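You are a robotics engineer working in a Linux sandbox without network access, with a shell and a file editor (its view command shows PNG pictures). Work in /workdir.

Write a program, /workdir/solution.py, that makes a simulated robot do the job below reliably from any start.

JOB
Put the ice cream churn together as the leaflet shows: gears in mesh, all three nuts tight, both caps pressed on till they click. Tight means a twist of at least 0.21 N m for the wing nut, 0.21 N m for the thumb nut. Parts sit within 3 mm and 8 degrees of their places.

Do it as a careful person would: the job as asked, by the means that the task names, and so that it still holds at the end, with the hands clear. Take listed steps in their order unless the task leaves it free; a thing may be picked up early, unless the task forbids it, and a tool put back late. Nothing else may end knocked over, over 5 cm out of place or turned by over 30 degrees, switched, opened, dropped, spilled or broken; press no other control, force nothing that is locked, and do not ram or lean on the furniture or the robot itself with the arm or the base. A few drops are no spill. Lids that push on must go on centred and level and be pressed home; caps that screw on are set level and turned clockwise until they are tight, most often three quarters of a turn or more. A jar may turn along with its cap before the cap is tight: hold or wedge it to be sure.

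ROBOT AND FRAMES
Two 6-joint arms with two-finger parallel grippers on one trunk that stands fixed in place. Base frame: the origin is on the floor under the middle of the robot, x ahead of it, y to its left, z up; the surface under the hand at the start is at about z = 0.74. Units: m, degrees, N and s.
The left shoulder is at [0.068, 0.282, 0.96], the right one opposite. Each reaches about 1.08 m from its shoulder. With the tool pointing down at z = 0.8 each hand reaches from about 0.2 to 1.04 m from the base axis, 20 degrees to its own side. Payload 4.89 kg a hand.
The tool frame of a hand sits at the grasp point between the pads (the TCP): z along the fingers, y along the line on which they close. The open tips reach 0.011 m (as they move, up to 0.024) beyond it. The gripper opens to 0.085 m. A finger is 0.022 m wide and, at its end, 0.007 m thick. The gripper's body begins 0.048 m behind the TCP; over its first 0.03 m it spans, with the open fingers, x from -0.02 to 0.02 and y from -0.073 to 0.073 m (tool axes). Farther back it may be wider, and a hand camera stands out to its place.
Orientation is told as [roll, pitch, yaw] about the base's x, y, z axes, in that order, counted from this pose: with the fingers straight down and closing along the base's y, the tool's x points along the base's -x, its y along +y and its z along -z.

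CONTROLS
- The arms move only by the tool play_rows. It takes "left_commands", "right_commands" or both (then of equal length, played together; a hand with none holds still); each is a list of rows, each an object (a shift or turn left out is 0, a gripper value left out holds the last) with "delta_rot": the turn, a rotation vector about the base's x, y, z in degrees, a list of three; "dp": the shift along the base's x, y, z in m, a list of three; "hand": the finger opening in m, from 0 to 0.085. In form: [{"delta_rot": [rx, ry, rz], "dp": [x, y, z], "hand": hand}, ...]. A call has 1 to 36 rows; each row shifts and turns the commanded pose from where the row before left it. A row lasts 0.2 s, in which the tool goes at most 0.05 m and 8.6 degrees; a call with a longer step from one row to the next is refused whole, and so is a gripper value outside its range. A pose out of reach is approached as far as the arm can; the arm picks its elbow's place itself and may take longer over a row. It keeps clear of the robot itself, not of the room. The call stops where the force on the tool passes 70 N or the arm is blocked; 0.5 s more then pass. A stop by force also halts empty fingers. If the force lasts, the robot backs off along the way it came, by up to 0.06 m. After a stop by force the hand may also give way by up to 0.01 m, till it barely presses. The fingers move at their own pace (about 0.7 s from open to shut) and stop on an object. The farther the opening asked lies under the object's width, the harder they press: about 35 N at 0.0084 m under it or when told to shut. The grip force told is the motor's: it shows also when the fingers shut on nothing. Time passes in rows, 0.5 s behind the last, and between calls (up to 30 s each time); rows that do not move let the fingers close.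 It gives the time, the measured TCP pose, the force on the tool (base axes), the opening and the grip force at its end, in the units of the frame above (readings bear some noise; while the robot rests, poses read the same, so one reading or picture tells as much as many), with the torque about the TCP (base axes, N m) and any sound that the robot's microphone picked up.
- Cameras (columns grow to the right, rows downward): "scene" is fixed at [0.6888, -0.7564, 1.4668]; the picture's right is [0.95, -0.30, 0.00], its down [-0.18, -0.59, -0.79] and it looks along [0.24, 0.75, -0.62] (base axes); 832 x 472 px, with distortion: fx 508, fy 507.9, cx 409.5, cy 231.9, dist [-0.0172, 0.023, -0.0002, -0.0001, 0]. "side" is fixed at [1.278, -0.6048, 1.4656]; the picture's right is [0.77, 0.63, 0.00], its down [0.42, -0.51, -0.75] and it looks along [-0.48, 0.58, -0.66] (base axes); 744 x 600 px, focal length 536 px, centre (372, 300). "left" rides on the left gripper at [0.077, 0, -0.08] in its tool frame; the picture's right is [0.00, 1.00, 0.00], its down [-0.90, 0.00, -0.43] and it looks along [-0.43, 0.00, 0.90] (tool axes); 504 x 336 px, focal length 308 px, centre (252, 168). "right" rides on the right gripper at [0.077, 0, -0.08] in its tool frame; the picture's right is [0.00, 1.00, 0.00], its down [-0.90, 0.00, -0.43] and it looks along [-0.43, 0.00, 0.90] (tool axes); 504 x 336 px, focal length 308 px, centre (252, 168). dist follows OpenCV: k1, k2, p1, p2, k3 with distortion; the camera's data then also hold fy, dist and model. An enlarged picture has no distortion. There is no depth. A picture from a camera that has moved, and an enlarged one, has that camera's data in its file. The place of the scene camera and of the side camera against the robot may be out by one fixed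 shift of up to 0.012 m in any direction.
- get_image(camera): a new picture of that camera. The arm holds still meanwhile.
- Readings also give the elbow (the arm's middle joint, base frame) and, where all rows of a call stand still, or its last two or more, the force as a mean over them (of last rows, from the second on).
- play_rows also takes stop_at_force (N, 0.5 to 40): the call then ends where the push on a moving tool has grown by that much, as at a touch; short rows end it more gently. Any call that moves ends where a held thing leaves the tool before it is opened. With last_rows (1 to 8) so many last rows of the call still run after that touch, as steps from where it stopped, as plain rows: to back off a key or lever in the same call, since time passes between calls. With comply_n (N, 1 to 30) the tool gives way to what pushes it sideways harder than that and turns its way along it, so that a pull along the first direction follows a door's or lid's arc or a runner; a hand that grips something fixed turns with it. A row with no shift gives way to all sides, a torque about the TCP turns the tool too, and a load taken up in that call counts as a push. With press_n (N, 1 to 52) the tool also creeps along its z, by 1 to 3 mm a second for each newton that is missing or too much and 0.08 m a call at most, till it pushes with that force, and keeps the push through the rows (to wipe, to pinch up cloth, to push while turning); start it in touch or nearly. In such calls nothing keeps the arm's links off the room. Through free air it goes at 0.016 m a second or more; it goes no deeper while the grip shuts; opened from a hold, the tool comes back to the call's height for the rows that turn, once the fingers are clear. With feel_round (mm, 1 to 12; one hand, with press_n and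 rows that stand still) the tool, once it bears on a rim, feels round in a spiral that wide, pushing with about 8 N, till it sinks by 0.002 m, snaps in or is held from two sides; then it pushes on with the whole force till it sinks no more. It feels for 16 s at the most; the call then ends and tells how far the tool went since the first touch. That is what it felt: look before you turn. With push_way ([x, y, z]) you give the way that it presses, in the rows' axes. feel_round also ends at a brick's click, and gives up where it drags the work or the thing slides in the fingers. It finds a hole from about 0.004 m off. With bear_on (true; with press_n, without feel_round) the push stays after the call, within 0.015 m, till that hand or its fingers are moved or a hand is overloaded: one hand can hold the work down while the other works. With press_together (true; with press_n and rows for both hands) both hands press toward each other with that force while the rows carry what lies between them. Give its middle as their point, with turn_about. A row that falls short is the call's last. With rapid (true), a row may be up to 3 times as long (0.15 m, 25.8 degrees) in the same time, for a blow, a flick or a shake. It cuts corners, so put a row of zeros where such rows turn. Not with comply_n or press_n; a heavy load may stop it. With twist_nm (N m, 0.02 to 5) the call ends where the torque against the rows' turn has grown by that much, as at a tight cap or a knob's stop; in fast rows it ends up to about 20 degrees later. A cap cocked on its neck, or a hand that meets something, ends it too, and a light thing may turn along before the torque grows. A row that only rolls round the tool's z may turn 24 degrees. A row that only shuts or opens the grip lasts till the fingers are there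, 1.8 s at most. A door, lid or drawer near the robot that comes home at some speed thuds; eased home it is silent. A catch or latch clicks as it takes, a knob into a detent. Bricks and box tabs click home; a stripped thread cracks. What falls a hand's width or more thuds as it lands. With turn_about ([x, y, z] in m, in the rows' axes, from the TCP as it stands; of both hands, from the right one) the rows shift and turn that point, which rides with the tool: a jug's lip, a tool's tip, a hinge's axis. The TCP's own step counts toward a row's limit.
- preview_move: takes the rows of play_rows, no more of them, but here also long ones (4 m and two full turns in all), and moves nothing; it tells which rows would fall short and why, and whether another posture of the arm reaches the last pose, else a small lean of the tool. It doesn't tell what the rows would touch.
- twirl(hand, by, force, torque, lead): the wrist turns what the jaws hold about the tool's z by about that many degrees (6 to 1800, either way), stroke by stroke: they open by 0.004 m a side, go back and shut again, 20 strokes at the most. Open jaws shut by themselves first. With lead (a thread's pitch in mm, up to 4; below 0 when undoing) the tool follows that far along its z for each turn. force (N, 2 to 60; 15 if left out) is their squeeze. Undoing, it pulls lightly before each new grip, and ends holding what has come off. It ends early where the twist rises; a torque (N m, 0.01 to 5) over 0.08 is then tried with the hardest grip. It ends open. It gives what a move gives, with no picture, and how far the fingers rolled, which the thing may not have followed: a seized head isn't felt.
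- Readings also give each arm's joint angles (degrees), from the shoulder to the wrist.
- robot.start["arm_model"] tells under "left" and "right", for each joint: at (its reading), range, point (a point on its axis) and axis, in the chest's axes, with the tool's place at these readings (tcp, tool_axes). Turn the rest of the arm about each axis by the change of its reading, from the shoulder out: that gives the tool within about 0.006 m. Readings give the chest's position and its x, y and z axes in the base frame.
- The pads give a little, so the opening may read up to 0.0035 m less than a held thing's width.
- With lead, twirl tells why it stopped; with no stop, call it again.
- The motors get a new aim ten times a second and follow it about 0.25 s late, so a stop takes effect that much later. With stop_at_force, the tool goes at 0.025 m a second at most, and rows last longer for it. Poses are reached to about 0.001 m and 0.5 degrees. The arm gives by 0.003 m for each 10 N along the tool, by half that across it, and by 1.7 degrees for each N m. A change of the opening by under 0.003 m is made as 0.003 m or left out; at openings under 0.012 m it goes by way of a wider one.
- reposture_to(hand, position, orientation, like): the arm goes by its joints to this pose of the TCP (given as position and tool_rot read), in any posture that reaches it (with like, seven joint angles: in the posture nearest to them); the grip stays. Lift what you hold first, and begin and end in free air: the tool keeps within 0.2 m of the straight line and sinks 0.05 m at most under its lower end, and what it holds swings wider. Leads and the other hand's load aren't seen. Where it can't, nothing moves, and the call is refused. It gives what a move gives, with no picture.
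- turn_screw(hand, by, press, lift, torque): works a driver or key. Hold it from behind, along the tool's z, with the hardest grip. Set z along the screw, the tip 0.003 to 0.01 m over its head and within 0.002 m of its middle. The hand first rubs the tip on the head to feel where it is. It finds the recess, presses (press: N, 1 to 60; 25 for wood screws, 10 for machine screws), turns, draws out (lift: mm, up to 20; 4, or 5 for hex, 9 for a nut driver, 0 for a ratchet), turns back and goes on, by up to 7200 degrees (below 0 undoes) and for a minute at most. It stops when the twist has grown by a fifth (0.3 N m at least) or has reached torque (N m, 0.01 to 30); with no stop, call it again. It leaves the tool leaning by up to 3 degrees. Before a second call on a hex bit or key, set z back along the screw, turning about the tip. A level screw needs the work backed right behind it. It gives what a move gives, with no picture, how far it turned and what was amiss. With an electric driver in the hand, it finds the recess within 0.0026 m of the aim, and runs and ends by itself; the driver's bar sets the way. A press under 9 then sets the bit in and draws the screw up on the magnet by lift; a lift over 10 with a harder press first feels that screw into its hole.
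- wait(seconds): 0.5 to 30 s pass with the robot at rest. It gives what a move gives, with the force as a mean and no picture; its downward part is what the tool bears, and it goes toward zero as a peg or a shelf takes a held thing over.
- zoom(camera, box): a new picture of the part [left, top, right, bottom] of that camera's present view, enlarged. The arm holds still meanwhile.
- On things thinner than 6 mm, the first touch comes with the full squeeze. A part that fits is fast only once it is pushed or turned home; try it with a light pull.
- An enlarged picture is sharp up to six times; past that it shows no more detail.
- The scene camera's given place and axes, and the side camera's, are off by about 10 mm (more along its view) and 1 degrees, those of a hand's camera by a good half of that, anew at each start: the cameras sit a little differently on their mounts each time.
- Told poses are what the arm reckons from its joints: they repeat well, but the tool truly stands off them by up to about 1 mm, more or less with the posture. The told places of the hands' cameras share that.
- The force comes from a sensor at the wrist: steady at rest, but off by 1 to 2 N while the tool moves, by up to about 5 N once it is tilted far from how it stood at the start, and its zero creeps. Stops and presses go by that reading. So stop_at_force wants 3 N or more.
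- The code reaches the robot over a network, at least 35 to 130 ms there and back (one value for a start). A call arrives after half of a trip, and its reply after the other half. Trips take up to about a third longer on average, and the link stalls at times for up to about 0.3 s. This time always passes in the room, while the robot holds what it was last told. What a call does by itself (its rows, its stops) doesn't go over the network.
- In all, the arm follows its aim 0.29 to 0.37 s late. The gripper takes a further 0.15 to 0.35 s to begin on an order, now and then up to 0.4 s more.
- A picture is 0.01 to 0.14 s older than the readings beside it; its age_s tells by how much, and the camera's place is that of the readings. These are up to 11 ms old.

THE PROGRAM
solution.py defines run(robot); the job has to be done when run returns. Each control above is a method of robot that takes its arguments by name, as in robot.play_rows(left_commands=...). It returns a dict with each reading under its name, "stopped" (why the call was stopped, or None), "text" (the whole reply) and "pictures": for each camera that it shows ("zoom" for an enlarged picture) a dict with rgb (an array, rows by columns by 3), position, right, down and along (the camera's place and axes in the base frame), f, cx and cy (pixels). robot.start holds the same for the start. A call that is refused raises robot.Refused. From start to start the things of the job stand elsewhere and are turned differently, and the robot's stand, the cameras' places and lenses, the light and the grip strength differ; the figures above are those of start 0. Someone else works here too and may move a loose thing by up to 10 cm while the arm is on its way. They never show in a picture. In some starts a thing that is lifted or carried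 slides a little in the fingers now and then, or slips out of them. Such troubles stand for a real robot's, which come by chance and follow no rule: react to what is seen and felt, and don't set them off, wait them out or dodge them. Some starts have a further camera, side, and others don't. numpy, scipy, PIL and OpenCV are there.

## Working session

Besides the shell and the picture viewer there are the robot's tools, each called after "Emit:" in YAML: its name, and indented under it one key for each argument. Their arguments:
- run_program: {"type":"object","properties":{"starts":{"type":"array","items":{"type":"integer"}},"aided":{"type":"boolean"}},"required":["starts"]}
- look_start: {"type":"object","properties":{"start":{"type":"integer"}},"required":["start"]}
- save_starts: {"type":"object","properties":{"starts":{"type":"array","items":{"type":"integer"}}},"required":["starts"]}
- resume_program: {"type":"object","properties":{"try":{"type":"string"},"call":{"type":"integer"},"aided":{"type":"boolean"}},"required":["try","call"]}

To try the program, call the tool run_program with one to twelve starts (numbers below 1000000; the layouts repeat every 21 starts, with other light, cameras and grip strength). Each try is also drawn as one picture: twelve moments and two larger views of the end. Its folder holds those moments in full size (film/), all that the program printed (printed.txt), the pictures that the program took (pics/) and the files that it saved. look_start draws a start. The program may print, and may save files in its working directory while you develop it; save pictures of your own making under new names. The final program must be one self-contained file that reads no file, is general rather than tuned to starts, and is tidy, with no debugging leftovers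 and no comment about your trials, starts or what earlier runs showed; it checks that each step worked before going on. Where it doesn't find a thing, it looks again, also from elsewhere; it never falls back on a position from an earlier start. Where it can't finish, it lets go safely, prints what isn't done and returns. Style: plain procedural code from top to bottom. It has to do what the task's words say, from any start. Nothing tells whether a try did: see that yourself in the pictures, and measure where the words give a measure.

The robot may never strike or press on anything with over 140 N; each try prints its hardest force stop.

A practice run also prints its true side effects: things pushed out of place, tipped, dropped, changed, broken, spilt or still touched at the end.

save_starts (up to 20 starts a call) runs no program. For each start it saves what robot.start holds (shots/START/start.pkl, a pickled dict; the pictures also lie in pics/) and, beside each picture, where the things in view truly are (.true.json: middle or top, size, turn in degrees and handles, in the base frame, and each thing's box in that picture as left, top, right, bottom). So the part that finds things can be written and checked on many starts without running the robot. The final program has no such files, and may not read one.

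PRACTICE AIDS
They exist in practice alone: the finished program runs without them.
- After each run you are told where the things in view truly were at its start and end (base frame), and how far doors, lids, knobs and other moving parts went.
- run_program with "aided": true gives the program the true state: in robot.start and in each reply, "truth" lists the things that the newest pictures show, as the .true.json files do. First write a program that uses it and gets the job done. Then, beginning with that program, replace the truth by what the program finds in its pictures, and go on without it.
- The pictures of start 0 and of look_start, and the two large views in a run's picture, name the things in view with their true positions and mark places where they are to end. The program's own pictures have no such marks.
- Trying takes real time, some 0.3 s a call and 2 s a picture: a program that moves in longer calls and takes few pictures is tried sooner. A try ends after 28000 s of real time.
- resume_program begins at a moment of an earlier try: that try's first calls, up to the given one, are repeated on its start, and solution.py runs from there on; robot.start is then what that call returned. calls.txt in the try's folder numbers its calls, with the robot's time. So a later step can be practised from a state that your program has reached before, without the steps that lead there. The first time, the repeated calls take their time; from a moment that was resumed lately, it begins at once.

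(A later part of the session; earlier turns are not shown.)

```bash
cd /workdir && cat src/70_handle.py
```

```text
# ---------------------------------------------------------------- taking hold of parts

ALL_ROUND = range(0, 360, 15)
TILTS = sorted(range(-56, 57, 8), key=abs)


def pad_places(height, turns, along=(0,), across=(0,), slant=0.0):
    """Where the middle between the pads may lie on a part (mm), for these turns of the hand against it."""
    return [frame(turn=(0, 0, turn)) @ frame(np.array([x, y, height]) * MM, (-slant * np.sign(y), 0, 0))
            for turn in turns for x in along for y in across]


# kind: places for the pads, how far below them the finger tips may go, width, room for the open fingers (mm)
GRIPS = {
    "tub": (pad_places(121, (0, 20, -20, 40, -40, 180, 160, 200, 140, 220), across=(88.5, -88.5), slant=5.6), 15, 11, 29),
    "can": (pad_places(109, ALL_ROUND, across=(46.5, -46.5)), 11, 4, 16),
    "dasher": (pad_places(126, ALL_ROUND), 14, 10, 24),
    "slat": (pad_places(83, (0, 180), along=(0, 3, -3, 5, -5)), 9, 6, 12),
    "lid": (pad_places(18, ALL_ROUND), 6.5, 27.6, 16),
    "frame": (pad_places(6, (0, 180), along=(0, 20, -20, 40, -40, 60, -60)), 4, 40, 18),
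    "wing nut": (pad_places(6, (0, 180)), 3.5, 16, 14),
    "large gear": (pad_places(15, (0, 90, 180, 270)), 4.5, 22, 16),
    "small gear": (pad_places(28, ALL_ROUND), 9, 27.4, 14),
    "crank": (pad_places(6, (0, 180)), 4, 29.7, 14),
    "shaft cap": (pad_places(8, ALL_ROUND), 5, 17.8, 14),
    "grip cap": (pad_places(8, ALL_ROUND), 5, 17.8, 14),
    "thumb nut": (pad_places(10, ALL_ROUND), 6.5, 26.4, 14),
    "grip": (pad_places(27, ALL_ROUND), 9, 23.7, 14),
}
# how far (degrees) a keyed part is turned to and fro where it does not go on at once
TWIDDLE = {"large gear": 5.0, "small gear": 3.0, "crank": 2.0}


# kind: the points (x and z, mm) at which it is pinched when it has fallen over
PINCHES = {
    "can": [(0, 107)], "dasher": [(0, 95)], "slat": [(0, 76), (0, 62), (0, 48)], "lid": [(0, 18)], "frame": [(50, 28)],
    "wing nut": [(0, 13)], "large gear": [(0, 5)], "small gear": [(0, 27)], "crank": [(66, 30)],
    "shaft cap": [(0, 8)], "grip cap": [(0, 8)], "thumb nut": [(0, 9)], "grip": [(0, 24)],
}
STEEPEST = 66


def hinge_of(pose):
    """The level axis about which a fallen part has tipped over."""
    return heading(bearing(pose[:3, 0] if lean_of(pose) > 170 else np.cross(UP, pose[:3, 2])))


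def grip_of(name):
    """A part's entry in GRIPS; for a fallen part one with the closing line level, about which it can be turned up."""
    if not fallen(name):
        return GRIPS[kind_of(name)]
    pose = now["parts"][name]
    body, places = apply(pose, SKINS[kind_of(name)]), []
    for x, z in PINCHES[kind_of(name)]:
        middle = apply(pose, np.array([x, 0, z]) * MM)
        middle[2] = max(middle[2], body[:, 2].min() + 0.0085)
        places += [upright(*middle, bearing(hinge_of(pose)) + turn) for turn in (90, -90)]
    local = apply(inverse(places[0]), body)
    width = np.ptp(local[np.hypot(local[:, 0], local[:, 2]) < 0.0085, 1])
    return [inverse(pose) @ place for place in places], 7, width / MM, 14


def width_of(name):
    return grip_of(name)[2] * MM


def opening_for(name):
    return width_of(name) + grip_of(name)[3] * MM


def grasps(name, tilt):
    """The poses of the tool, in a part's frame, that hold it with that tilt about the closing line."""
    places, below, width, _ = grip_of(name)
    tool = tool_pose((0, 0, 0), 0, tilt) @ frame((0, 0, 0.007 - tip_reach(width * MM)))
    lowest = apply(tool, [(x, 0, tip_reach(width * MM)) for x in (0.011, -0.011)])[:, 2].min()
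    return [place @ shifted(tool, (-below * MM - lowest) * UP) for place in places]


def slant_of(tool):
    """How far (degrees) the tool points off straight down."""
    return 180 - lean_of(tool)


def way_in(name, tool):
    """The shift, back along the fingers, from a grasp to well above the part."""
    return tool[:3, 2] * (body_of(name)[:, 2].max() + 0.04 - tool[2, 3]) / tool[2, 2]


def mistrust(tool):
    """What speaks against a grasp because it is like those that have failed."""
    return sum(1.5 / (1 + (np.linalg.norm(turn_between(tool, other)) / 25) ** 2)
               for other in now["failed"] if np.linalg.norm((tool - other)[:3, 3]) < 0.03)


def station_cost(hand, tool, opening, cloud, ways, memory):
    """How awkward it is for the hand to be at a pose and to leave it by each of the shifts; infinite if it can't."""
    key = (opening, *np.round(tool[:3].ravel(), 4))
    if key not in memory:
        memory[key] = np.inf
        tools = [tool] + [shifted(tool, share * way) for way in ways for share in (0.4, 1)]
        if slant_of(tool) < STEEPEST and reachable(hand, tool) and reachable(hand, tools[2]):
            room = min(hand_room(hand, other, opening, cloud) for other in tools)
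            if room > 0.0005:
                memory[key] = (max(0.0, 1 - room / 0.012) ** 2 * 3 + (stretch(hand, tool)[1] / 150) ** 2 / 2
                               + slant_of(tool) / 24 + (slant_of(tool) / 50) ** 4 + mistrust(tool))
    return memory[key]


def plan_grasp(hand, name, goals, depth, places):
    """The least awkward way to take the part, lift it straight up, and lower it by depth to one of the goals.

    Returns (cost, tool in the part's frame, goal); the cost is infinite if there is no way."""
    cloud, memory, best = cloud_of(places), {}, (np.inf, None, None)
    wide, narrow = opening_for(name), width_of(name) + 0.01
    for tilt in TILTS:
        for grasp in grasps(name, tilt):
            tool, slants = pose_of(name) @ grasp, [slant_of(goal @ grasp) for goal in goals]
            if min(slants) < STEEPEST and (slant_of(tool) + min(slants)) / 24 < best[0]:
                cost = station_cost(hand, tool, wide, cloud, (0.025 * UP, way_in(name, tool)), memory)
                cost += 50 * abs(apply(grasp, (0, 0, 0.015))[0]) * (name == "frame")
                for goal in goals if cost + min(slants) / 24 < best[0] else ():
                    total = cost + station_cost(hand, goal @ grasp, narrow, cloud, [depth * UP], memory)
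                    best = min(best, (total, grasp, goal), key=lambda entry: entry[0])
    return best


def equivalents(name, pose, step=15):
    """The poses in which the part looks the same."""
    return [pose @ upright(0, 0, 0, turn) for turn in range(0, 360, KINDS[kind_of(name)][1] or step)]


def shut_on(hand, name):
    if abs(set_jaws(hand, 0.0) - width_of(name)) > 0.003:
        set_jaws(hand, opening_for(name))
        raise lost(name, "the hand missed the " + name)


def seize(hand, name, goals, depth):
    """Take hold of a part so that it can be lowered by depth to one of the goals. Returns that goal."""
    confirm(look_round(hand, name, (-70, 70)), name, 0.008, turn=45.0 if "gear" in name else 10.0)
    cost, grasp, goal = plan_grasp(hand, name, goals, depth, scenery(*with_load(name)))
    if np.isinf(cost):
        raise Trouble("there is no room to take the " + name)
    way = way_in(name, pose_of(name) @ grasp)
    travel(hand, raised(hand, shifted(pose_of(name) @ grasp, way), 0.0), opening_for(name))
    confirm([close_up(hand, name)], name, 0.004, height=0.0, turn=0.0)
    tool = pose_of(name) @ grasp
    now["failed"].append(tool)
    move(hand, raised(hand, shifted(tool, way), 0.0), shifted(tool, -0.025 * tool[:3, 2]))
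    if go(hand, tool, stop_at_force=8):
        if np.linalg.norm((now["tool"][hand] - tool)[:3, 3]) > 0.003:
            move(hand, raised(hand, shifted(tool, way), 0.0))
            raise lost(name, "the hand met something at the " + name)
        tool = shifted(tool, (now["tool"][hand][2, 3] + 0.001 - tool[2, 3]) * UP)
    trim(hand, tool)
    shut_on(hand, name)
    now["failed"].pop()
    return goal


def hold_in_place(hand, name):
    """Take hold of a part without lifting it."""
    seize(hand, name, [pose_of(name)], 0.0)
    now["held"][hand] = (name, inverse(now["tool"][hand]) @ pose_of(name))


def take(hand, name, goals, depth):
    """Pick a part up and note how it sits in the fingers. Returns the goal that it can be lowered to."""
    goal = seize(hand, name, goals, depth)
    view, turn = close_up(hand, name, 0.016), 2 * bool(symmetry_of(name, pose_of(name)))
    pose, _ = refine([view], shape_of(name), pose_of(name), (0.001, 0.001, 0, 0, 0, turn), (8, 6, 4, 3, 2, 1.5, 1.2))
    now["stowed"].discard(name)
    now["held"][hand] = (name, inverse(now["tool"][hand]) @ pose)
    now["bias"][hand] = slide(hand, view, np.zeros(6))
    move(hand, shifted(now["aim"][hand], 0.025 * UP), step=0.01)
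    check_grip(hand)
    if name == "dasher":
        regard(hand)
        if pose_of(name)[2, 3] < pose[2, 3] + 0.01:
            raise Trouble("the dasher hangs too low in the fingers")
    return goal


def check_grip(hand):
    """Make sure that the fingers still hold the part; if not, it is taken to lie somewhere below."""
    name = now["held"][hand][0]
    if now["opening"][hand] < width_of(name) - 0.003:
        set_jaws(hand, width_of(name) + 0.01)
        now["parts"][name] = upright(*pose_of(name)[:2, 3], now["table"][hand])
        del now["held"][hand]
        raise lost(name, "the " + name + " has slipped out of the fingers")


def slid(hand, values):
    """The held part's place in the tool's frame after it slid along the pads and turned between them."""
    pads = (0, 0, tip_reach(now["opening"][hand]) - 0.006)
    return nudged(now["held"][hand][1], values, pads)


def slide(hand, view, start):
    """The values for slid(), near the start, that the view shows, and the share of the outline that was found."""
    shape, tool = shape_of(now["held"][hand][0]), now["tool"][hand]
    values, support = adjust(lambda values: [(view, shape, tool @ slid(hand, values + start), view["camera"])],
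                             (0.0015, 0.0003, 0.0015, 0.2, 1.5, 0.3), (6, 4, 3, 2, 1.5, 1.2))
    return values + start, support


def likely_slides(hand, view, drop):
    """Values for slid(), around that drop in the fingers, at which the held part lies well on the view's edges, best first."""
    shape, tool, found = shape_of(now["held"][hand][0]), now["tool"][hand], []
    moves = np.stack(np.meshgrid(span(0.012, 0.0006), 0.0, span(0.015, 0.0006)), -1).reshape(-1, 3)
    moves -= drop * tool[2, :3] * (1, 0, 1)
    reach = max(2, int(round(0.0006 * view["f"] / 0.12)))
    for pitch in span(24, 1.5):
        total, count = scan(view, shape, tool @ slid(hand, (0, 0, 0, 0, pitch, 0)), moves @ tool[:3, :3].T, reach)
        score = total / np.maximum(count, 0.8 * count.max() + 1)
        found.append((score.max(), np.array([*moves[score.argmax()], 0, pitch, 0])))
    return [values for _, values in sorted(found, key=lambda entry: -entry[0])[:5]]


def regard(hand):
    """Look whether the held part has slid in the fingers, and note how it sits now. A slat shows only its edge."""
    check_grip(hand)
    name = now["held"][hand][0]
    if kind_of(name) == "slat":
        return
    view, (bias, clear) = close_up(hand, name, 0.016), now["bias"][hand]
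    values, support = slide(hand, view, bias)
    if support < 0.85 * clear:
        starts = [bias + np.append(-drop * now["tool"][hand][2, :3], (0, 0, 0)) for drop in (0.003, 0.006, 0.009)]
        starts += likely_slides(hand, view, 0.0)
        if name == "dasher":
            starts += [start + (0, -start[2] * np.radians(lean), 0, lean, 0, 0)
                       for start in likely_slides(hand, view, 0.02) for lean in span(6, 0.6)]
        fits = [slide(hand, view, start) for start in starts]
        values, support = max([(values, support + 0.03), *fits], key=lambda entry: entry[1] - 0.005 * abs(entry[0][4]))
    if support < 0.55 * clear:
        raise Trouble("the " + name + " sits askew in the fingers")
    tool, (points, _, _, shown) = now["tool"][hand], visible_edges(view, shape_of(name), pose_of(name))
    before, after = (project(view, apply(tool @ slid(hand, state), points[shown])) for state in (bias, values))
    across = np.sqrt(np.mean(np.sum((after - before) ** 2, 1))) * 0.12 / view["f"]
    if across > 0.0005 or np.linalg.norm((values - bias)[:3]) > 0.0015:
        now["held"][hand] = (name, slid(hand, values - bias))


def tool_for(hand, pose):
    """The tool's pose that puts the held part at the pose."""
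    return pose @ inverse(now["held"][hand][1])


def peck(hand, goal, height, phase):
    """Lower the held part to the goal; where it comes down on something too soon, lift it and try again beside that.

    Returns how far above the goal it ended."""
    name, centre, lowest, count = now["held"][hand][0], goal, np.inf, 0
    while count < 20:
        turn = TWIDDLE.get(name, 0.0) * (0, 0, 1, -1, 0, 2, -2)[count % 7]
        trial = nudged(centre, [*(0.00045 * np.sqrt(count) * heading(phase + 137.5 * count)), 0, 0, turn])
        above = tool_for(hand, shifted(trial, min(height, lowest + 0.003) * UP))
        move(hand, raised(hand, now["aim"][hand], above[2, 3]), above)
        trim(hand, above, tries=2)
        touched = go(hand, tool_for(hand, shifted(trial, -0.005 * UP)), stop_at_force=4)
        check_grip(hand)
        if not touched:
            raise Trouble("there is nothing under the " + name)
        left = pose_of(name)[2, 3] - goal[2, 3]
        if left < (0.008 if name == "lid" else 0.002 + 0.0005 * min(count, 3)):
            break
        centre, count = (trial, 1) if left < lowest - 0.004 else (centre, count + 1)
        lowest = left
    return left


def lower(hand, goal, depth):
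    """Bring the held part over the goal and lower it there."""
    slack = 0.012 if kind_of(now["held"][hand][0]) == "slat" else np.clip(depth / 5, 0.0035, 0.013)
    for phase in (0, 70):
        travel(hand, tool_for(hand, shifted(goal, (depth + 0.004) * UP)))
        regard(hand)
        if peck(hand, goal, depth + 0.004, phase) < slack:
            return
    raise Trouble("the " + now["held"][hand][0] + " does not go in")


def put_down(hand, goal):
    """Lower the held part onto the bench at the goal, until it or the fingers touch."""
    travel(hand, tool_for(hand, shifted(goal, 0.03 * UP)))
    check_grip(hand)
    go(hand, tool_for(hand, shifted(goal, -0.01 * UP)), stop_at_force=4)
    move(hand, shifted(now["tool"][hand], 0.0005 * UP))


def loosen(hand, opening):
    """Open the fingers; the part stays where it is."""
    name, pose = now["held"][hand][0], pose_of(now["held"][hand][0])
    now["parts"][name] = upright(*pose[:3, 3], yaw_of(pose)) if not toppled(pose) else pose
    del now["held"][hand]
    set_jaws(hand, opening)


def let_go(hand):
    """Open the fingers and take them up, clear of the part."""
    name = now["held"][hand][0]
    loosen(hand, width_of(name) + 0.01)
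    move(hand, raised(hand, now["aim"][hand], body_of(name)[:, 2].max() + 0.04))
```

```bash
cd /workdir && cat src/80_steps.py
```

```text
# ---------------------------------------------------------------- making room, and drawing the tub within reach

SITE = (0.72, 0.01)


def site_pose():
    return upright(*SITE, pose_of("tub")[2, 3], -90)


def free_place(hand, name):
    """The nearest place on the bare bench with room all round and off the tub's way."""
    here, places, best = pose_of(name), scenery(name), (np.inf, None)
    for x in np.arange(0.66, 0.92, 0.025):
        for y in SIDE[hand] * np.arange(0.15, 0.56, 0.025):
            for yaw in (0, 90) if SIZES[kind_of(name)] > 0.08 else (yaw_of(here),):
                pose = upright(x, y, now["table"][hand], yaw)
                floor = body_of(name, pose) * (1, 1, 0) + pose[2, 3] * UP
                if (floor[:, 0].min() > BENCH[0][0] + 0.015 and np.abs(floor[:, 1]).max() < BENCH[1][1]
                        and segment_distance(floor, pose_of("tub")[:3, 3], site_pose()[:3, 3]).min() > 0.19):
                    bare, seen = colour_hits(now["views"], "pale", floor).sum(0)
                    cost = gap(pose[:3, 3], here[:3, 3]) + 20 * (0.05 - part_room(name, pose, places)) - bare / (seen + 1)
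                    best = min(best, (cost, pose), key=lambda entry: entry[0])
    if best[1] is None:
        raise Trouble("there is no free place for the " + name)
    return best[1]


def ways_up(hand, name):
    """Goals for a fallen part: as nearly upright as the hand can turn it, else lying with its top toward the arm."""
    pose, spot, lean = pose_of(name), free_place(hand, name)[:3, 3], lean_of(pose_of(name))
    alike = [pose, pose @ END_FOR_END] if kind_of(name) == "slat" else equivalents(name, pose, 45) if lean > 170 else [pose]
    aims = [aim for aim in ((0,) if name in IN_STAND else (0, 20, 72)) if 44 < lean - aim < 113]
    for aim in aims + [lean]:
        plans = []
        for lie in alike:
            now["parts"][name] = lie
            tipped = turned(lie, (aim - lean_of(lie)) * hinge_of(lie)) if aim != lean else lie
            inward = bearing(now["shoulder"][hand] - spot) - bearing(tipped[:3, 2])
            goals = [laid(name, turned(tipped, (0, 0, inward + yaw)), spot) for yaw in span(30 if aim == lean else 180, 30)]
            if aim == 0 and name in IN_STAND:
                goals = equivalents(name, pose_of("stand") @ frame(IN_STAND[name]))
            plans.append((plan_grasp(hand, name, goals, 0.02, scenery(name))[0], lie, goals))
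        cost, now["parts"][name], goals = min(plans, key=lambda entry: entry[0])
        if cost < np.inf:
            return goals
    raise lost(name, "there is no room to take the " + name)


def set_aside(name):
    """Take a part to a free place, or back to the stand."""
    hand, was_fallen = nearer_hand(name) if name != "frame" else "right", fallen(name)
    if name in IN_STAND:
        confirm(look_round(hand, "stand", (-100, 0, 100)), "stand", 0.006)
    if was_fallen:
        goals = ways_up(hand, name)
    else:
        goals = equivalents(name, pose_of("stand") @ frame(IN_STAND[name]) if name in IN_STAND else free_place(hand, name))
    goal = take(hand, name, goals, 0.02)
    if name in IN_STAND and not toppled(goal):
        lower(hand, goal, 0.018)
        now["stowed"].add(name)
    else:
        put_down(hand, goal)
    let_go(hand)
    if was_fallen and name not in now["stowed"]:
        spot = np.append(middle_of(name)[:2], now["table"][hand])
        if inspect(name, laid(name, pose_of(name), spot)) < 0.45:
            raise lost(name, "the " + name + " did not stay where it was set down")


def in_the_way(name):
    """Whether a part lies on the tub's way to the site, or could hardly be taken once the churn stands there."""
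    start, site = pose_of("tub"), site_pose()
    change = np.append((site - start)[:3, 3], turn_between(start, site))
    way = [nudged(start, share * change) for share in np.linspace(0, 1, 12)[1:]]
    if min(part_room(name, pose_of(name), {"tub": pose}) for pose in way) < 0.012:
        return True
    places = dict(scenery(name), tub=site, frame=site @ frame((0, 0, 0.15)))
    return (name != "frame" and gap(pose_of(name)[:3, 3], SITE) < 0.22
            and plan_grasp(nearer_hand(name), name, [pose_of(name)], 0.02, places)[0] > 3)


def draw_tub():
    """Slide the tub by its wall to the site, where both hands can work straight above it."""
    hand = min(free_hands(), key=lambda hand: plan_grasp(hand, "tub", [site_pose()], 0.02, scenery(*with_load("tub")))[0])
    seize(hand, "tub", [site_pose()], 0.02)
    hold = inverse(now["tool"][hand]) @ pose_of("tub")
    stopped = go(hand, site_pose() @ inverse(hold), step=0.01, angle=2, stop_at_force=15)
    put_in_place("tub", now["tool"][hand] @ hold)
    set_jaws(hand, opening_for("tub"))
    move(hand, raised(hand, now["aim"][hand], now["aim"][hand][2, 3] + 0.05))
    if stopped:
        raise Trouble("the tub met something on its way")
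    confirm(look_round(hand, "tub", (-70, 70)), "tub", 0.012)


def make_room():
    """Bring the tub to the site, if it is not there, after clearing its way."""
    if gap(pose_of("tub")[:3, 3], SITE) > 0.04 and "large gear" not in now["fitted"]:
        for name in SEATS:
            if name in LOOSE and name in now["parts"] and name not in now["lost"] and not on_churn(name) and in_the_way(name):
                set_aside(name)
        draw_tub()


# ---------------------------------------------------------------- fitting the parts

# part: what it sits on, its place there, how far above that it rests until it is screwed or pressed home, how far it is
# lowered into place, and the features (x, y, z, radius) of what it sits on to aim by (all mm); in the leaflet's order
STUDS = ((110, 0, 167, 13), (-110, 0, 167, 13))
SEATS = {
    "can": ("tub", (0, 0, 12.5), 0, 130, ()),
    "dasher": ("can", (0, 0, 4), 0, 125, ()),
    "slat 1": ("dasher", (32, 0, 12.5), 0, 68, ()),
    "slat 2": ("dasher", (-32, 0, 12.5), 0, 68, ()),
    "lid": ("dasher", (0, 0, 108), 0, 64, ((0, 0, 160, 20),)),
    "frame": ("tub", (0, 0, 150), 0, 39, STUDS),
    "wing nut 1": ("tub", (-110, 0, 160), 6.5, 6, STUDS[1:]),
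    "wing nut 2": ("tub", (110, 0, 160), 6.5, 6, STUDS[:1]),
    "large gear": ("dasher", (0, 0, 143.5), 0, 29, ((0, 0, 158, 20),)),
    "small gear": ("frame", (50, 0, 10), 0, 32, ((50, 0, 30, 20),)),
    "shaft cap": ("dasher", (0, 0, 161.8), 1.5, 9, ((0, 0, 166, 13),)),
    "crank": ("small gear", (0, 0, 36.3), 0, 21, ((0, 0, 46, 22),)),
    "thumb nut": ("small gear", (0, 0, 46.3), 5.5, 6, ((0, 0, 52, 13),)),
    "grip": ("crank", (66, 0, 9), 0, 48, ((66, 0, 45, 18),)),
    "grip cap": ("crank", (66, 0, 46), 1.5, 9, ((66, 0, 52, 13),)),
}
CRANK_YAW = -78.0
THREAD_PITCH = 0.001
STROKE_END = 145
TIGHT = 0.21
NUDGES = 36
CAP_HEIGHT = 0.0139
PRESS = 50


def seat_of(name):
    """Where a part is to end, by the known pose of what it sits on."""
    base, place = SEATS[name][:2]
    yaw, churn = yaw_of(pose_of(base)), yaw_of(pose_of("tub"))
    if name == "dasher":
        yaw = churn
    elif name == "small gear":
        yaw = churn + 11.25 - 1.5 * wrap(yaw_of(pose_of("large gear")) - churn, 15)
    elif name == "crank":
        yaw = churn + CRANK_YAW + wrap(yaw - churn - CRANK_YAW, 90)
    return upright(*apply(pose_of(base), np.array(place) * MM), yaw)


def bring(hand, name):
    """Look at a part's seat, fetch the part and set it there."""
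    base, _, rests, depth, features = SEATS[name]
    shows_yaw = len(features) != 1 or base not in ("tub", "dasher")
    confirm(look_round(hand, base, (-100, 0, 100), features), base, 0.004,
            rises=span(0.0015, 0.0015), height=0.001, turn=10.0 * shows_yaw)
    seat = seat_of(name)
    resting = shifted(seat, rests * MM * UP)
    goals = [turned(resting, (0, 0, yaw)) for yaw in ALL_ROUND] if "nut" in name else equivalents(name, resting)
    now["seat"] = seat[:3, 3]
    lower(hand, take(hand, name, goals, depth * MM), depth * MM)


def at_seat(name):
    return on_churn(name) and gap(pose_of(name)[:3, 3], seat_of(name)[:3, 3]) < 0.012


def in_place(hand, name, slack=0.0):
    """Look at a part on the churn. Returns whether it sits level on its seat, at most by slack too high."""
    now["parts"][name] = upright(*now["seat"], yaw_of(pose_of(name)))
    views = look_round(hand, name, (-100, 0, 100))
    pose, support = settle(views, name, 0.004, np.arange(5) * 0.003, 0.002, 2.0, 20.0)
    if support < SEEN:
        raise lost(name, "the " + name + " can't be seen in its place")
    now["parts"][name] = upright(*pose[:3, 3], yaw_of(pose))
    return gap(pose[:3, 3], now["seat"]) < 0.004 and pose[2, 3] < now["seat"][2] + 0.002 + slack and lean_of(pose) < 4


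def square_dasher(hand):
    """Look whether the dasher lies along the tub's studs, and turn it there by its shaft if it does not."""
    confirm(look_round(hand, "dasher", (-70, 70)), "dasher", 0.004, turn=15.0)
    swing = wrap(yaw_of(pose_of("tub")) - yaw_of(pose_of("dasher")), 180)
    if abs(swing) > 3:
        hold_in_place(hand, "dasher")
        move(hand, turned(now["aim"][hand], (0, 0, swing), pose_of("dasher")[:3, 3]), angle=2)
        let_go(hand)


def work_in(hand):
    """Slide the lid round on the can's rim in widening circles until it sinks in, and press it home."""
    if hand not in now["held"]:
        hold_in_place(hand, "lid")
    centre = now["aim"][hand]

    def circle(radius):
        level = shifted(centre, (now["aim"][hand] - centre)[2, 3] * UP)
        return [shifted(level, radius * MM * heading(angle)) for angle in range(0, 440, 40)]

    for radius in (0.8, 1.2, 1.6, 2.0, 2.4, 2.8, 2.2, 1.4):
        if pose_of("lid")[2, 3] > now["seat"][2] + 0.0015:
            play(hand, circle(radius), press_n=4)
    play(hand, circle(0.0), press_n=15)


def regrip(hand, name):
    """Grip a nut on its stud anew, with the wrist turned as far back as it goes."""
    tools = [pose_of(name) @ grasp for grasp in grasps(name, 0)]
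    tool = min(tools, key=lambda tool: (stretch(hand, tool)[1] + 155) % 360)
    if np.linalg.norm((tool - now["aim"][hand])[:3, 3]) > 0.02:
        travel(hand, shifted(tool, 0.02 * UP), 0.042)
    level = min(tools, key=lambda tool: np.linalg.norm(turn_between(now["aim"][hand], tool)))
    if play(hand, between(hand, now["aim"][hand], level) + between(hand, level, tool, angle=21)):
        raise Trouble("the hand met something at the " + name)
    trim(hand, tool, 0.0005, 2)
    idle = now["torque"][hand][2]
    shut_on(hand, name)
    now["held"][hand] = (name, inverse(tool) @ pose_of(name))
    return idle


def free_to_turn(hand, name, tool):
    return reachable(hand, tool) and hand_room(hand, tool, width_of(name), cloud_of(scenery(name))) >= 0


def stroke(hand, name, pace):
    """Turn the held nut clockwise as far as the wrist goes, following its thread. Returns whether the twist rose."""
    nut, tools = now["aim"][hand] @ now["held"][hand][1], []
    loose, sweep, angle = max(0.0, nut[2, 3] - now["seat"][2]), STROKE_END - stretch(hand, now["aim"][hand])[1], 0
    while angle < sweep:
        angle += pace if loose - angle / 360 * THREAD_PITCH > 0.0012 else 7
        tool = tool_for(hand, nudged(nut, [0, 0, -min(loose, angle / 360 * THREAD_PITCH), 0, 0, -min(angle, sweep)]))
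        if not free_to_turn(hand, name, tool):
            break
        tools.append(tool)
    return bool(tools and play(hand, tools, twist_nm=0.16))


def tighten(hand, name, idle):
    """Turn the held nut on in small steps, till the twist is well over tight or grows no more. Returns whether it is tight."""
    twists, most = [], 0.0
    while len(twists) < NUDGES and free_to_turn(hand, name, turned(now["aim"][hand], (0, 0, -1.5))):
        play(hand, [turned(now["aim"][hand], (0, 0, -1.5))] * 2)
        twists.append(now["torque"][hand][2] - idle)
        most = max(most, np.sum(twists[-4:]) / 4)
        if most > (1.55 if len(twists) < 18 else 1.35) * TIGHT or len(twists) >= 8 and most < 0.35 * TIGHT:
            break
    tight = most > (1.2 if len(twists) == NUDGES else 1.35) * TIGHT
    if tight:
        print(f"The {name} is tight at {most:.2f} N m.")
    return tight


def screw_down(hand, name):
    """Turn a nut clockwise, with one new grip after another, until it is tight."""
    idle = [now["torque"][hand][2]]
    for _ in range(22):
        pace = 8 if hand in now["held"] else 20
        if hand not in now["held"]:
            idle.append(regrip(hand, name))
        if stroke(hand, name, pace) and tighten(hand, name, np.mean(idle)):
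            return let_go(hand)
        nut = now["aim"][hand] @ now["held"][hand][1]
        loosen(hand, 0.042)
        now["parts"][name] = upright(*now["seat"][:2], nut[2, 3], yaw_of(nut))
    raise Trouble("the " + name + " does not get tight")


def press_home(hand, name):
    """Press a cap with the shut finger tips, and again if it does not click."""
    for _ in range(3):
        touch(hand, name, now["seat"] + CAP_HEIGHT * UP, 0.008)
        play(hand, [now["aim"][hand]] * 10, press_n=PRESS)
        clicked = "heard" in now["reply"]["text"]
        move(hand, shifted(now["tool"][hand], 0.03 * UP), step=0.005)
        if clicked:
            break
    print(f"The {name} has clicked home." if clicked else f"The {name} was pressed with {PRESS} N, but no click was heard.")


def steady_crank():
    """Pinch the crank's pin from the side with the left hand, so that the crank stays level and does not turn."""
    tool = pose_of("crank") @ tool_pose((0.066, 0, 0.028), 148, 65) @ frame((0, 0, -0.012))
    before = shifted(tool, -0.05 * tool[:3, 2])
    move("left", raised("left", shifted(before, (-0.05, 0.15, 0)), 1.05), before, opening=0.03)
    now["parts"]["gripper"] = tool
    if go("left", tool, stop_at_force=6) or abs(set_jaws("left", 0.0) - 0.008) > 0.003:
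        release_crank()
        raise Trouble("the hand missed the crank's pin")


def release_crank():
    del now["parts"]["gripper"]
    set_jaws("left", 0.03)
    before = shifted(now["aim"]["left"], -0.06 * now["aim"]["left"][:3, 2])
    move("left", before, raised("left", shifted(before, (-0.05, 0.15, 0)), 1.05))
    park("left")


def fit(name):
    """Bring a part to its seat, make it fast there and check it."""
    make_room()
    if name in now["lost"] or name not in now["parts"]:
        raise Trouble("the " + name + " can't be found")
    for _ in range(4):
        if fallen(name):
            set_aside(name)
    if fallen(name):
        raise lost(name, "the " + name + " does not stand up")
    hand = "right" if name in ("crank", "thumb nut") else nearer_hand(name)
    if name == "lid" and not at_seat(name):
        square_dasher(hand)
    if at_seat(name) and not in_place(hand, name, SEATS[name][2] * MM) and name != "lid":
        if name == "crank" and "gripper" in now["parts"]:
            release_crank()
        set_aside(name)
    if not at_seat(name):
        bring(hand, name)
        if name == "crank":
            swing = wrap(yaw_of(pose_of("tub")) + CRANK_YAW - yaw_of(pose_of(name)))
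            move(hand, turned(now["aim"][hand], (0, 0, swing), now["seat"]), angle=2)
            steady_crank()
    if name == "lid":
        work_in(hand)
    if "nut" in name:
        screw_down(hand, name)
    if hand in now["held"]:
        let_go(hand)
    if "cap" in name:
        press_home(hand, name)
    if not in_place(hand, name):
        raise Trouble("the " + name + " does not sit in its place")
    now["fitted"].append(name)
    if name == "thumb nut":
        release_crank()


def get_bearings():
    """Find the parts, and calibrate both hands' cameras."""
    survey()
    now["parts"].clear()
    for name in ("tub", "frame"):
        pose = locate(name)[1]
        if pose is None:
            raise Trouble("the " + name + " can't be found")
        put_in_place(name, pose)
    for hand in SIDE:
        calibrate(hand)
    take_stock()


# ---------------------------------------------------------------- the whole job

def put_back(hand):
    """Set the held part down where it was taken from; a nut on its stud, and the lid on the can, stay there."""
    name = now["held"][hand][0]
    set_jaws(hand, 0.0)
    check_grip(hand)
    origin = now["parts"][name]
    if ("nut" in name or name == "lid") and np.linalg.norm(pose_of(name)[:3, 3] - now["seat"]) < 0.008:
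        origin = upright(*pose_of(name)[:3, 3], yaw_of(pose_of(name)))
    if np.linalg.norm((pose_of(name) - origin)[:3, 3]) > 0.008:
        travel(hand, tool_for(hand, shifted(origin, 0.025 * UP)))
        try:
            regard(hand)
            peck(hand, origin, 0.025, 0)
        except Trouble:
            check_grip(hand)
            go(hand, tool_for(hand, shifted(origin, -0.02 * UP)), stop_at_force=4)
    let_go(hand)
    now["parts"][name] = origin


def empty_hands():
    for hand in list(now["held"]):
        try:
            put_back(hand)
        except Trouble as trouble:
            print("Trouble:", trouble)


def refit(name):
    """After trouble with a part: empty the hands, look at the bench anew, and fit the part."""
    empty_hands()
    survey()
    take_stock()
    fit(name)


def withdraw():
    empty_hands()
    if "gripper" in now["parts"]:
        release_crank()
    for hand in SIDE:
        park(hand)


def attempt(step, remedy, *names):
    """Do a step, and its remedy a few times over where it fails. Returns whether it got done."""
    for action in [step] + [remedy] * 7:
        try:
            action(*names)
            return True
        except (Trouble, now["robot"].Refused, ValueError, LookupError) as trouble:
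            print("Trouble:", trouble)
    return False


def run(robot):
    wake(robot)
    if attempt(get_bearings, get_bearings):
        for name in SEATS:
            if not attempt(fit, refit, name):
                break
    attempt(withdraw, withdraw)
    left = [name for name in SEATS if name not in now["fitted"]]
    print("Not done: " + ", ".join(left) if left else "The churn is put together.")
```

```bash
cd /workdir && grep -rhoi "heard[^\n]\{0,90\}" runs/04[3-6]*/ --include=*.txt | sed 's/[0-9.]\+/N/g' | cut -c1-110 | sort | uniq -c | sort -rn | head -20; cat ed.py; cat src/60_look.py
```

```text
     52 heard: s
      2 heardN
def sub(p,*pairs):
    s=open(p).read()
    for a,b in pairs:
        assert s.count(a)==1,(p,a,s.count(a)); s=s.replace(a,b)
    open(p,'w').write(s)
def func(p,name,new):
    import re
    s=open(p).read(); a=s.index('def '+name+'('); m=re.search(r'\n\n\n(?=\S)|\Z',s[a:]); b=a+m.start()
    s=s[:a]+new.strip('\n')+(s[b:] if s[b:] else '\n'); open(p,'w').write(s)


# ---------------------------------------------------------------- looking at parts

BENCH = ((0.615, 1.12), (-0.6, 0.6))
SURVEY = ((0.68, 0.07, 0), (0.7, 0.26, 0), (0.68, 0.42, 0), (0.8, 0.42, 12), (0.78, 0.28, 6), (0.8, 0.12, 12))
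LOOSE = ("tub", "frame", "stand", "lid", "can", "crank", "small gear", "large gear", "shaft cap", "grip cap", "grip",
         "thumb nut", "wing nut 1", "wing nut 2")
SEEN = 0.33
MOUNT_PLAY = np.array([0.003] * 3 + [0.5] * 3 + [0.003] * 3 + [1.0])
END_FOR_END = frame((0, 0, 0.09), (180, 0, 0))
IN_STAND = {"dasher": (0, 0.029, 0.015), "slat 1": (0.025, -0.029, 0.008), "slat 2": (-0.025, -0.029, 0.008)}


def screened(view, name):
    """The view, told which other things may hide the named part."""
    eye, target = view["camera"][:3, 3], body_of(name).mean(0)
    reach = np.linalg.norm(body_of(name) - target, axis=1).max()
    view["screens"] = [(shape_of(other), place) for other, place in scenery(name).items()
                       if segment_distance(body_of(other), eye, target).min() < reach + 0.01]
    return view


def close_up(hand, name, border=0.012):
    return screened(picture(hand, body_of(name), border), name)


def share_in_sight(hand, tool, name, middle, radius):
    """How much of a part's outline around the middle the camera would see from that pose of the tool."""
    view = dict(now["lens"][hand], camera=camera_at(hand, tool))
    view["fingers"] = finger_mask(view, tool, 0.085)
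    shape, pose = shape_of(name), pose_of(name)
    points, _, _, facing = visible_edges(dict(view, margin=-1e4, screens=[]), shape, pose)
    facing &= np.linalg.norm(apply(pose, points) - middle, axis=1) < radius
    return (visible_edges(screened(view, name), shape, pose)[3] & facing).sum() / (facing.sum() + 0.1)


def safe_height(hand):
    """A height at which the tool passes over every lost part, wherever on the bench that may stand."""
    tops = [SKINS[kind_of(name)][:, 2].max() + 0.015 * (name in IN_STAND) for name in now["lost"]]
    return now["table"][hand] + max(tops, default=0.0) + 0.035


def viewpoint(hand, name, turn, middle, radius):
    """A free pose of the tool with a clear, steep view of a part's spot, as near that turn of the wrist as may be."""
    cloud, best, floor = cloud_of(scenery()), (np.inf, None), safe_height(hand)
    options = [(abs(swing) / 300 + tilt / 150 + rise * 1.5, swing, tilt, rise)
               for swing in (0, 30, -30, 60, -60, 90, -90) for tilt in (0, 12, 24) for rise in (0.05, 0.09, 0.15, 0.22)]
    for cost, swing, tilt, rise in sorted(options):
        if best[0] < cost:
            break
        tool = tool_pose(middle, arm_heading(hand, tool_pose(middle)) + turn + swing, tilt)
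        tool = shifted(tool, -max(rise, (middle[2] - floor) / tool[2, 2]) * tool[:3, 2])
        tool = raised(hand, tool, 0.0)
        if reachable(hand, tool) and hand_room(hand, tool, 0.085, cloud) > 0.018:
            cost += 1.2 * (1 - share_in_sight(hand, tool, name, middle, radius)) + gap(tool[:3, 3], middle)
            best = min(best, (cost, tool), key=lambda entry: entry[0])
    if best[1] is None:
        raise Trouble("the " + name + " can't be looked at")
    return best[1]


def look_round(hand, name, turns, features=(), border=0.012):
    """Views of a part from several sides: of all of it, or of its features (x, y, z, radius in mm)."""
    body, views = body_of(name), []
    spots = [(apply(pose_of(name), np.array(feature[:3]) * MM), feature[3] * MM) for feature in features]
    for middle, radius in spots or [(np.append(middle_of(name)[:2], body[:, 2].max()), 1.0)]:
        facing = stretch(hand, now["aim"][hand])[1]
        for turn in sorted(turns, reverse=bool(facing < 0)):
            travel(hand, viewpoint(hand, name, turn, middle, radius), 0.085)
            views.append(screened(picture(hand, [middle], radius), name) if spots else close_up(hand, name, border))
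    return views


def settle(views, name, half, rises=(0.0,), height=0.0005, lean=0.0, turn=10.0):
    """Fit a part near its known pose. Returns the pose and the share of its outline that was found."""
    shape = shape_of(name)
    turn *= bool(symmetry_of(name, pose_of(name)))
    starts = [search(views, shape, shifted(pose_of(name), rise * UP), half, turn)[0] for rise in rises]
    return max((refine(views, shape, start, (0.003, 0.003, height, lean, lean, min(turn, 4))) for start in starts),
               key=lambda entry: entry[1])


def lost(name, message):
    """The trouble to raise when a part has to be looked for anew."""
    if name not in now["fitted"]:
        now["lost"].add(name)
    return Trouble(message)


def confirm(views, name, half, **allowances):
    """Note the part's pose as the views show it; it must be about where it was."""
    pose, support = settle(views, name, half, **allowances)
    if support < SEEN:
        raise lost(name, "the " + name + " is not where it was")
    if name in now["fitted"]:
        now["parts"].update({other: shifted(pose_of(other), (pose - pose_of(name))[:3, 3] * (1, 1, 0))
                             for other in now["fitted"] if other != name})
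    now["parts"][name] = pose


def remounted(correction, pose, values):
    """A camera's correction changed by six values, and a standing part's pose by four more."""
    return correction @ frame(values[:3], values[3:6]), nudged(pose, [*values[6:9], 0, 0, values[9]])


def rough_mount(views, guess):
    """A first correction to the camera's told place, and the gear frame's pose, from fits to the single views."""
    shape = KINDS["frame"][0]
    marks = np.array([[110, 0, 10], [-110, 0, 10], [0, 0, 10], [0, 20, 10], [0, -20, 10]]) * MM
    seen = []
    for view in views:
        pose, _ = search([view], shape, guess, 0.03, 4, rises=span(0.02, 0.01))
        pose, _ = refine([view], shape, pose, (0.005, 0.005, 0.008, 1, 1, 2))
        seen.append(project(view, apply(pose, marks)))

    def misfit(values):
        correction, pose = remounted(np.eye(4), guess, values)
        errors = [project(view, apply(pose, marks), view["told"] @ correction) - pixels for view, pixels in zip(views, seen)]
        return np.append(errors, values[8] / 0.003)

    return remounted(np.eye(4), guess, least_squares(misfit, np.zeros(10), loss="soft_l1", x_scale=MOUNT_PLAY).x)


def fine_mount(hand, views, correction, pose):
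    """Note the correction, and the gear frame's pose, with which all views agree."""
    def layout(values):
        trial, place = remounted(correction, pose, values)
        return [(view, KINDS["frame"][0], place, view["told"] @ trial) for view in views]

    values, support = adjust(layout, MOUNT_PLAY, (6, 4, 3, 2, 1.5, 1.2, 1.2))
    if support < 0.6:
        raise Trouble("the " + hand + " camera could not be calibrated")
    now["correction"][hand], now["parts"]["frame"] = remounted(correction, pose, values)
    now["table"][hand] = pose_of("frame")[2, 3]


def calibrate(hand):
    """Find how the hand's camera really sits, and the table's height, by looking at the gear frame and touching it."""
    middle = now["parts"]["frame"][:3, 3] + (-0.03, 0.02 * SIDE[hand], 0.22)
    facing = arm_heading(hand, tool_pose(middle))
    stations = [((0, 0, 0), facing + turn * SIDE[hand], 0) for turn in (-135, -45, 45, 135)]
    stations += [((-0.02, -0.09, 0), 0, 0), ((-0.02, 0.09, 0), 0, 0), ((-0.12, 0, 0), 0, 20), ((0, 0, 0.1), 0, -10)]
    views = []
    for shift, yaw, tilt in stations:
        travel(hand, raised(hand, tool_pose(middle + shift, yaw, tilt), 0.0), 0.085)
        views.append(picture(hand, body_of("frame"), 0.03))
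    fine_mount(hand, views, *rough_mount(views, pose_of("frame")))
    near = look_round(hand, "frame", (-135, -45, 45, 135), [(35, 0, 42, 40)])
    confirm(near, "frame", 0.002)
    fine_mount(hand, views + near, now["correction"][hand], pose_of("frame"))
    ends = apply(pose_of("frame"), [(0.085, 0, 0.01), (-0.085, 0, 0.01)])
    rise = min(touch(hand, "frame", ends[np.argmax(ends[:, 1] * SIDE[hand])], 0.006) for _ in range(2)) - ends[0, 2]
    now["correction"][hand] = inverse(MOUNT) @ frame((0, 0, -rise)) @ MOUNT @ now["correction"][hand]
    now["table"][hand] += rise


def free_hands():
    return [hand for hand in SIDE if hand not in now["held"] and not (hand == "left" and "gripper" in now["parts"])]


def nearer_hand(name):
    return max(free_hands(), key=lambda hand: SIDE[hand] * pose_of(name)[1, 3])


def wide_view(hand, tool):
    """Add a wide view from that pose of the tool, or from as far above it as the things there require."""
    cloud = cloud_of(scenery())
    tool = raised(hand, tool, 0.0)
    while hand_room(hand, tool, 0.085, cloud) < 0.02:
        tool = raised(hand, tool, tool[2, 3] + 0.02)
    travel(hand, tool, 0.085)
    now["views"].append(dict(picture(hand), hand=hand))


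def survey():
    """Take wide views of the bench, each time from other places, and of the places where parts were lost."""
    sway = np.sin(now["surveys"] * np.array([2.0, 1.3, 0.9])) * (0.03, 0.04, 15)
    now.update(views=[], surveys=now["surveys"] + 1)
    for hand in free_hands():
        for x, y, tilt in SURVEY:
            wide_view(hand, tool_pose((x + sway[0], y * SIDE[hand] + sway[1], now["table"][hand] + 0.28), sway[2], tilt))
    for name in sorted(now["lost"] & set(now["parts"])):
        hand = nearer_hand(name)
        middle = np.append(pose_of(name)[:2, 3], now["table"][hand] + 0.2)
        for turn in (-110, 0, 110):
            wide_view(hand, tool_pose(middle, arm_heading(hand, tool_pose(middle)) + turn))


def sightings(name, start, half, count, blocked=True):
    """The likeliest places of a part in the wide views, as (score, pose): the start, shifted by up to half and turned."""
    others = [(shape_of(other), place) for other, place in scenery(*with_load(name), *now["lost"], "gripper").items()]
    for view in now["views"]:
        view.update(screens=others, camera=view["told"] @ now["correction"][view["hand"]])
        view["known"] = known_mask(view, others if toppled(start) or SIZES[kind_of(name)] < 0.03 else [])
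    return candidates(now["views"], shape_of(name, start), symmetry_of(name, start), start, half, others * blocked, count)


def locate(name, middle=np.mean(BENCH, 1), half=np.ptp(BENCH, axis=1) / 2):
    """The likeliest standing place of a part on the bench, as (score, pose)."""
    start = upright(middle[0], middle[1], np.mean(list(now["table"].values())))
    return max(sightings(name, start, half, 10), default=(0.0, None),
               key=lambda entry: entry[0] * calm(now["views"], shape_of(name, start), entry[1]))


def put_in_place(name, pose):
    """Note the pose of a part, and with it of what it carries."""
    if name == "tub":
        pose = upright(*pose[:3, 3], wrap(yaw_of(pose) + 90, 180) - 90)
        change = pose @ inverse(now["parts"].get("tub", pose))
        now["parts"].update({other: change @ now["parts"][other] for other in with_load(name)[1:]})
        now["seat"] = apply(change, now["seat"])
    if name == "stand":
        now["parts"].update({other: pose @ frame(IN_STAND[other]) for other in now["stowed"]})
    now["parts"][name] = pose
    now["lost"].discard(name)


def take_stock():
    """Find in the wide views the tub and the loose parts: first where they were, else anywhere."""
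    missing, done = [], now["fitted"] + ["stand"] * (set(IN_STAND) <= set(now["fitted"]))
    for name in LOOSE:
        if name == "tub" or name not in done and name not in now["lost"] and not on_churn(name):
            known = name in now["parts"]
            score, pose = locate(name, pose_of(name)[:3, 3], (0.012, 0.012)) if known else locate(name)
            if name == "tub" and score < 0.5:
                put_in_place(name, max([(score, pose_of(name)), locate(name)], key=lambda entry: entry[0])[1])
            elif score >= 0.5:
                put_in_place(name, pose)
            else:
                missing.append(name)
    now["lost"].update(missing)
    for name in [name for name in (*LOOSE, *IN_STAND) if name in now["lost"] and name not in done]:
        hunt(name)


# ---------------------------------------------------------------- finding a part that has fallen or was moved

def rests_of(name, spot):
    """The poses in which a part can rest on the spot."""
    turns = [(0, 0, 0)] * (name != "dasher") + RESTS.get(kind_of(name), [[]])[0]
    return [laid(name, frame(turn=turn), spot) for turn in turns]


def merit(views, name, pose):
    """The pose settled on close views with some freedom in all directions, as (merit, pose)."""
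    shape = shape_of(name, pose)
    pose, support = refine(views, shape, pose, (0.003, 0.003, 0.001, 2, 2, 4), (9, 6, 4, 3, 2, 1.5, 1.2))
    seen = sum(visible_edges(view, shape, pose)[3].mean() for view in views)
    body = body_of(name, pose)
    sunk = np.min([depth_outside(shape_of(other, place), apply(inverse(place), body))
                   for other, place in scenery(name, *now["lost"]).items()], 0) < -0.0015
    return support * np.sqrt(likeness(views, shape, pose, "busy") * min(1.0, seen / 0.8)) * (sunk.mean() < 0.3), pose


def swing(views, name, pose, axis, half, shift=0.012):
    """The resting part turned about an axis by up to half, and shifted a little, to lie best on the views' edges."""
    middle = middle_of(name, pose)
    foot = np.append(middle[:2], apply(pose, SKINS[kind_of(name)])[:, 2].min())
    arm = np.linalg.norm(np.cross(body_of(name, pose) - middle, axis), axis=1).max()
    trials = [laid(name, turned(pose, angle * axis), foot) for angle in span(half, min(12.0, np.degrees(0.0025 / arm)))]
    return max((search(views, shape_of(name, pose), trial, shift, reach=7) for trial in trials), key=lambda entry: entry[1])[0]


def best_lie(views, name, guess):
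    """How a part lies near the guess, as close views show it: in any of its rests, or propped on something."""
    foot = np.append(middle_of(name, guess)[:2], apply(guess, SKINS[kind_of(name)])[:, 2].min())
    poses = [swing(views, name, rest, UP, symmetry_of(name, rest) / 2, 0.022) for rest in rests_of(name, foot)]
    poses.append(swing(views, name, guess, UP, 10))
    fits = [merit(views, name, pose) for pose in poses]
    for score, pose in sorted(fits, key=lambda entry: -entry[0])[:2]:
        for half in (32, 12):
            for axis in range(3):
                pose = swing(views, name, pose, pose[:3, axis], half)
        score, pose = merit(views, name, pose)
        fits.append((score - 0.05, pose))
    score, pose = max(fits, key=lambda entry: entry[0])
    if kind_of(name) == "slat" and lean_of(pose) > 95:
        pose = pose @ END_FOR_END
    return score, upright(*pose[:3, 3], yaw_of(pose)) if lean_of(pose) < 5 else pose


def is_twin(name, pose):
    """Whether the other part of the same kind is known to be there."""
    return any(kind_of(other) == kind_of(name) and np.linalg.norm(middle_of(other) - middle_of(name, pose)) < 0.012
               for other in scenery(name, *now["lost"]))


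def inspect(name, guess):
    """Look closely at where a part may be, and note how it lies there. Returns the merit of that."""
    now["parts"][name] = guess
    views = look_round(nearer_hand(name), name, (-110, 0, 110), border=0.022)
    score, now["parts"][name] = best_lie(views, name, guess)
    return 0.0 if is_twin(name, pose_of(name)) else score


def due():
    """The part that the leaflet asks for next."""
    return next(name for name in SEATS if name not in now["fitted"])


def sightings_off_bench(name):
    """Sightings of a lost part on top of the stand, the lid or the churn, in its slot in the stand, or on its seat."""
    tub, found = pose_of("tub")[:3, 3], []
    tops = [(tub + height * UP, 0.13) for height in (0.134, 0.16) if height < 0.15 or "frame" in now["fitted"]]
    homes = [shifted(seat_of(name), SEATS[name][2] * MM * UP)] if name == due() else []
    if "lid" in now["parts"] and "lid" not in now["fitted"] and name != "lid":
        tops.append((pose_of("lid")[:3, 3] + 0.0095 * UP, 0.05))
    if "stand" in now["parts"]:
        tops.append((pose_of("stand")[:3, 3] + 0.024 * UP, 0.07))
        homes += [pose_of("stand") @ frame(IN_STAND[name])] if name in IN_STAND else []
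    for spot, half in tops:
        for rest in rests_of(name, spot) if gap(spot, pose_of(name)[:3, 3]) < 0.25 else ():
            found += [(0.8 * score, pose) for score, pose in sightings(name, rest, (half, half), 4)
                      if abs(part_room(name, pose, scenery(name))) < 0.005]
    return found + [(score + 0.1, pose) for home in homes for score, pose in sightings(name, home, (0.004, 0.004), 1, False)]


def guesses(name):
    """Where the wide views suggest that a lost part is, likeliest first."""
    table, areas = np.mean(list(now["table"].values())), [np.array(BENCH) + (-0.02, 0.02)]
    if name in now["parts"]:
        areas.append(np.clip(pose_of(name)[:2, 3:] + (-0.15, 0.15), areas[0][:, :1], areas[0][:, 1:]))
    found = [entry for area in areas for rest in rests_of(name, np.append(area.mean(1), table))
             for entry in sightings(name, rest, np.ptp(area, axis=1) / 2, 5)]
    if name in now["parts"] and name in SEATS:
        found += sightings_off_bench(name)

    def weight(entry):
        middle = middle_of(name, entry[1])
        doubts = sum(kind == kind_of(name) and gap(place, middle) < 0.015 for kind, place in now["refuted"])
        distance = gap(middle, pose_of(name)[:3, 3]) if name in now["parts"] else 0.0
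        return entry[0] * calm(now["views"], shape_of(name, entry[1]), entry[1]) * 0.7 ** doubts / (1 + distance ** 2 / 0.2)

    picked = []
    for _, pose in sorted(found, key=lambda entry: -weight(entry)):
        apart = all(np.linalg.norm(middle_of(name, pose) - middle_of(name, other)) > 0.02 for other in picked)
        if apart and not is_twin(name, pose):
            picked.append(pose)
    return picked


def hunt(name):
    """Look closely at the likeliest places of a lost part, one after another, until it is clearly seen."""
    last, best = now["parts"].get(name), (0.5, None)
    for guess in guesses(name)[:4]:
        try:
            best = max(best, (inspect(name, guess), now["parts"][name]), key=lambda entry: entry[0])
        except Trouble as trouble:
            print("Trouble:", trouble)
        if best[0] > 0.6:
            break
        now["refuted"].append((kind_of(name), middle_of(name, guess)))
    now["parts"].pop(name, None)
    if best[1] is not None:
        put_in_place(name, best[1])
    elif last is not None:
        now["parts"][name] = last
```

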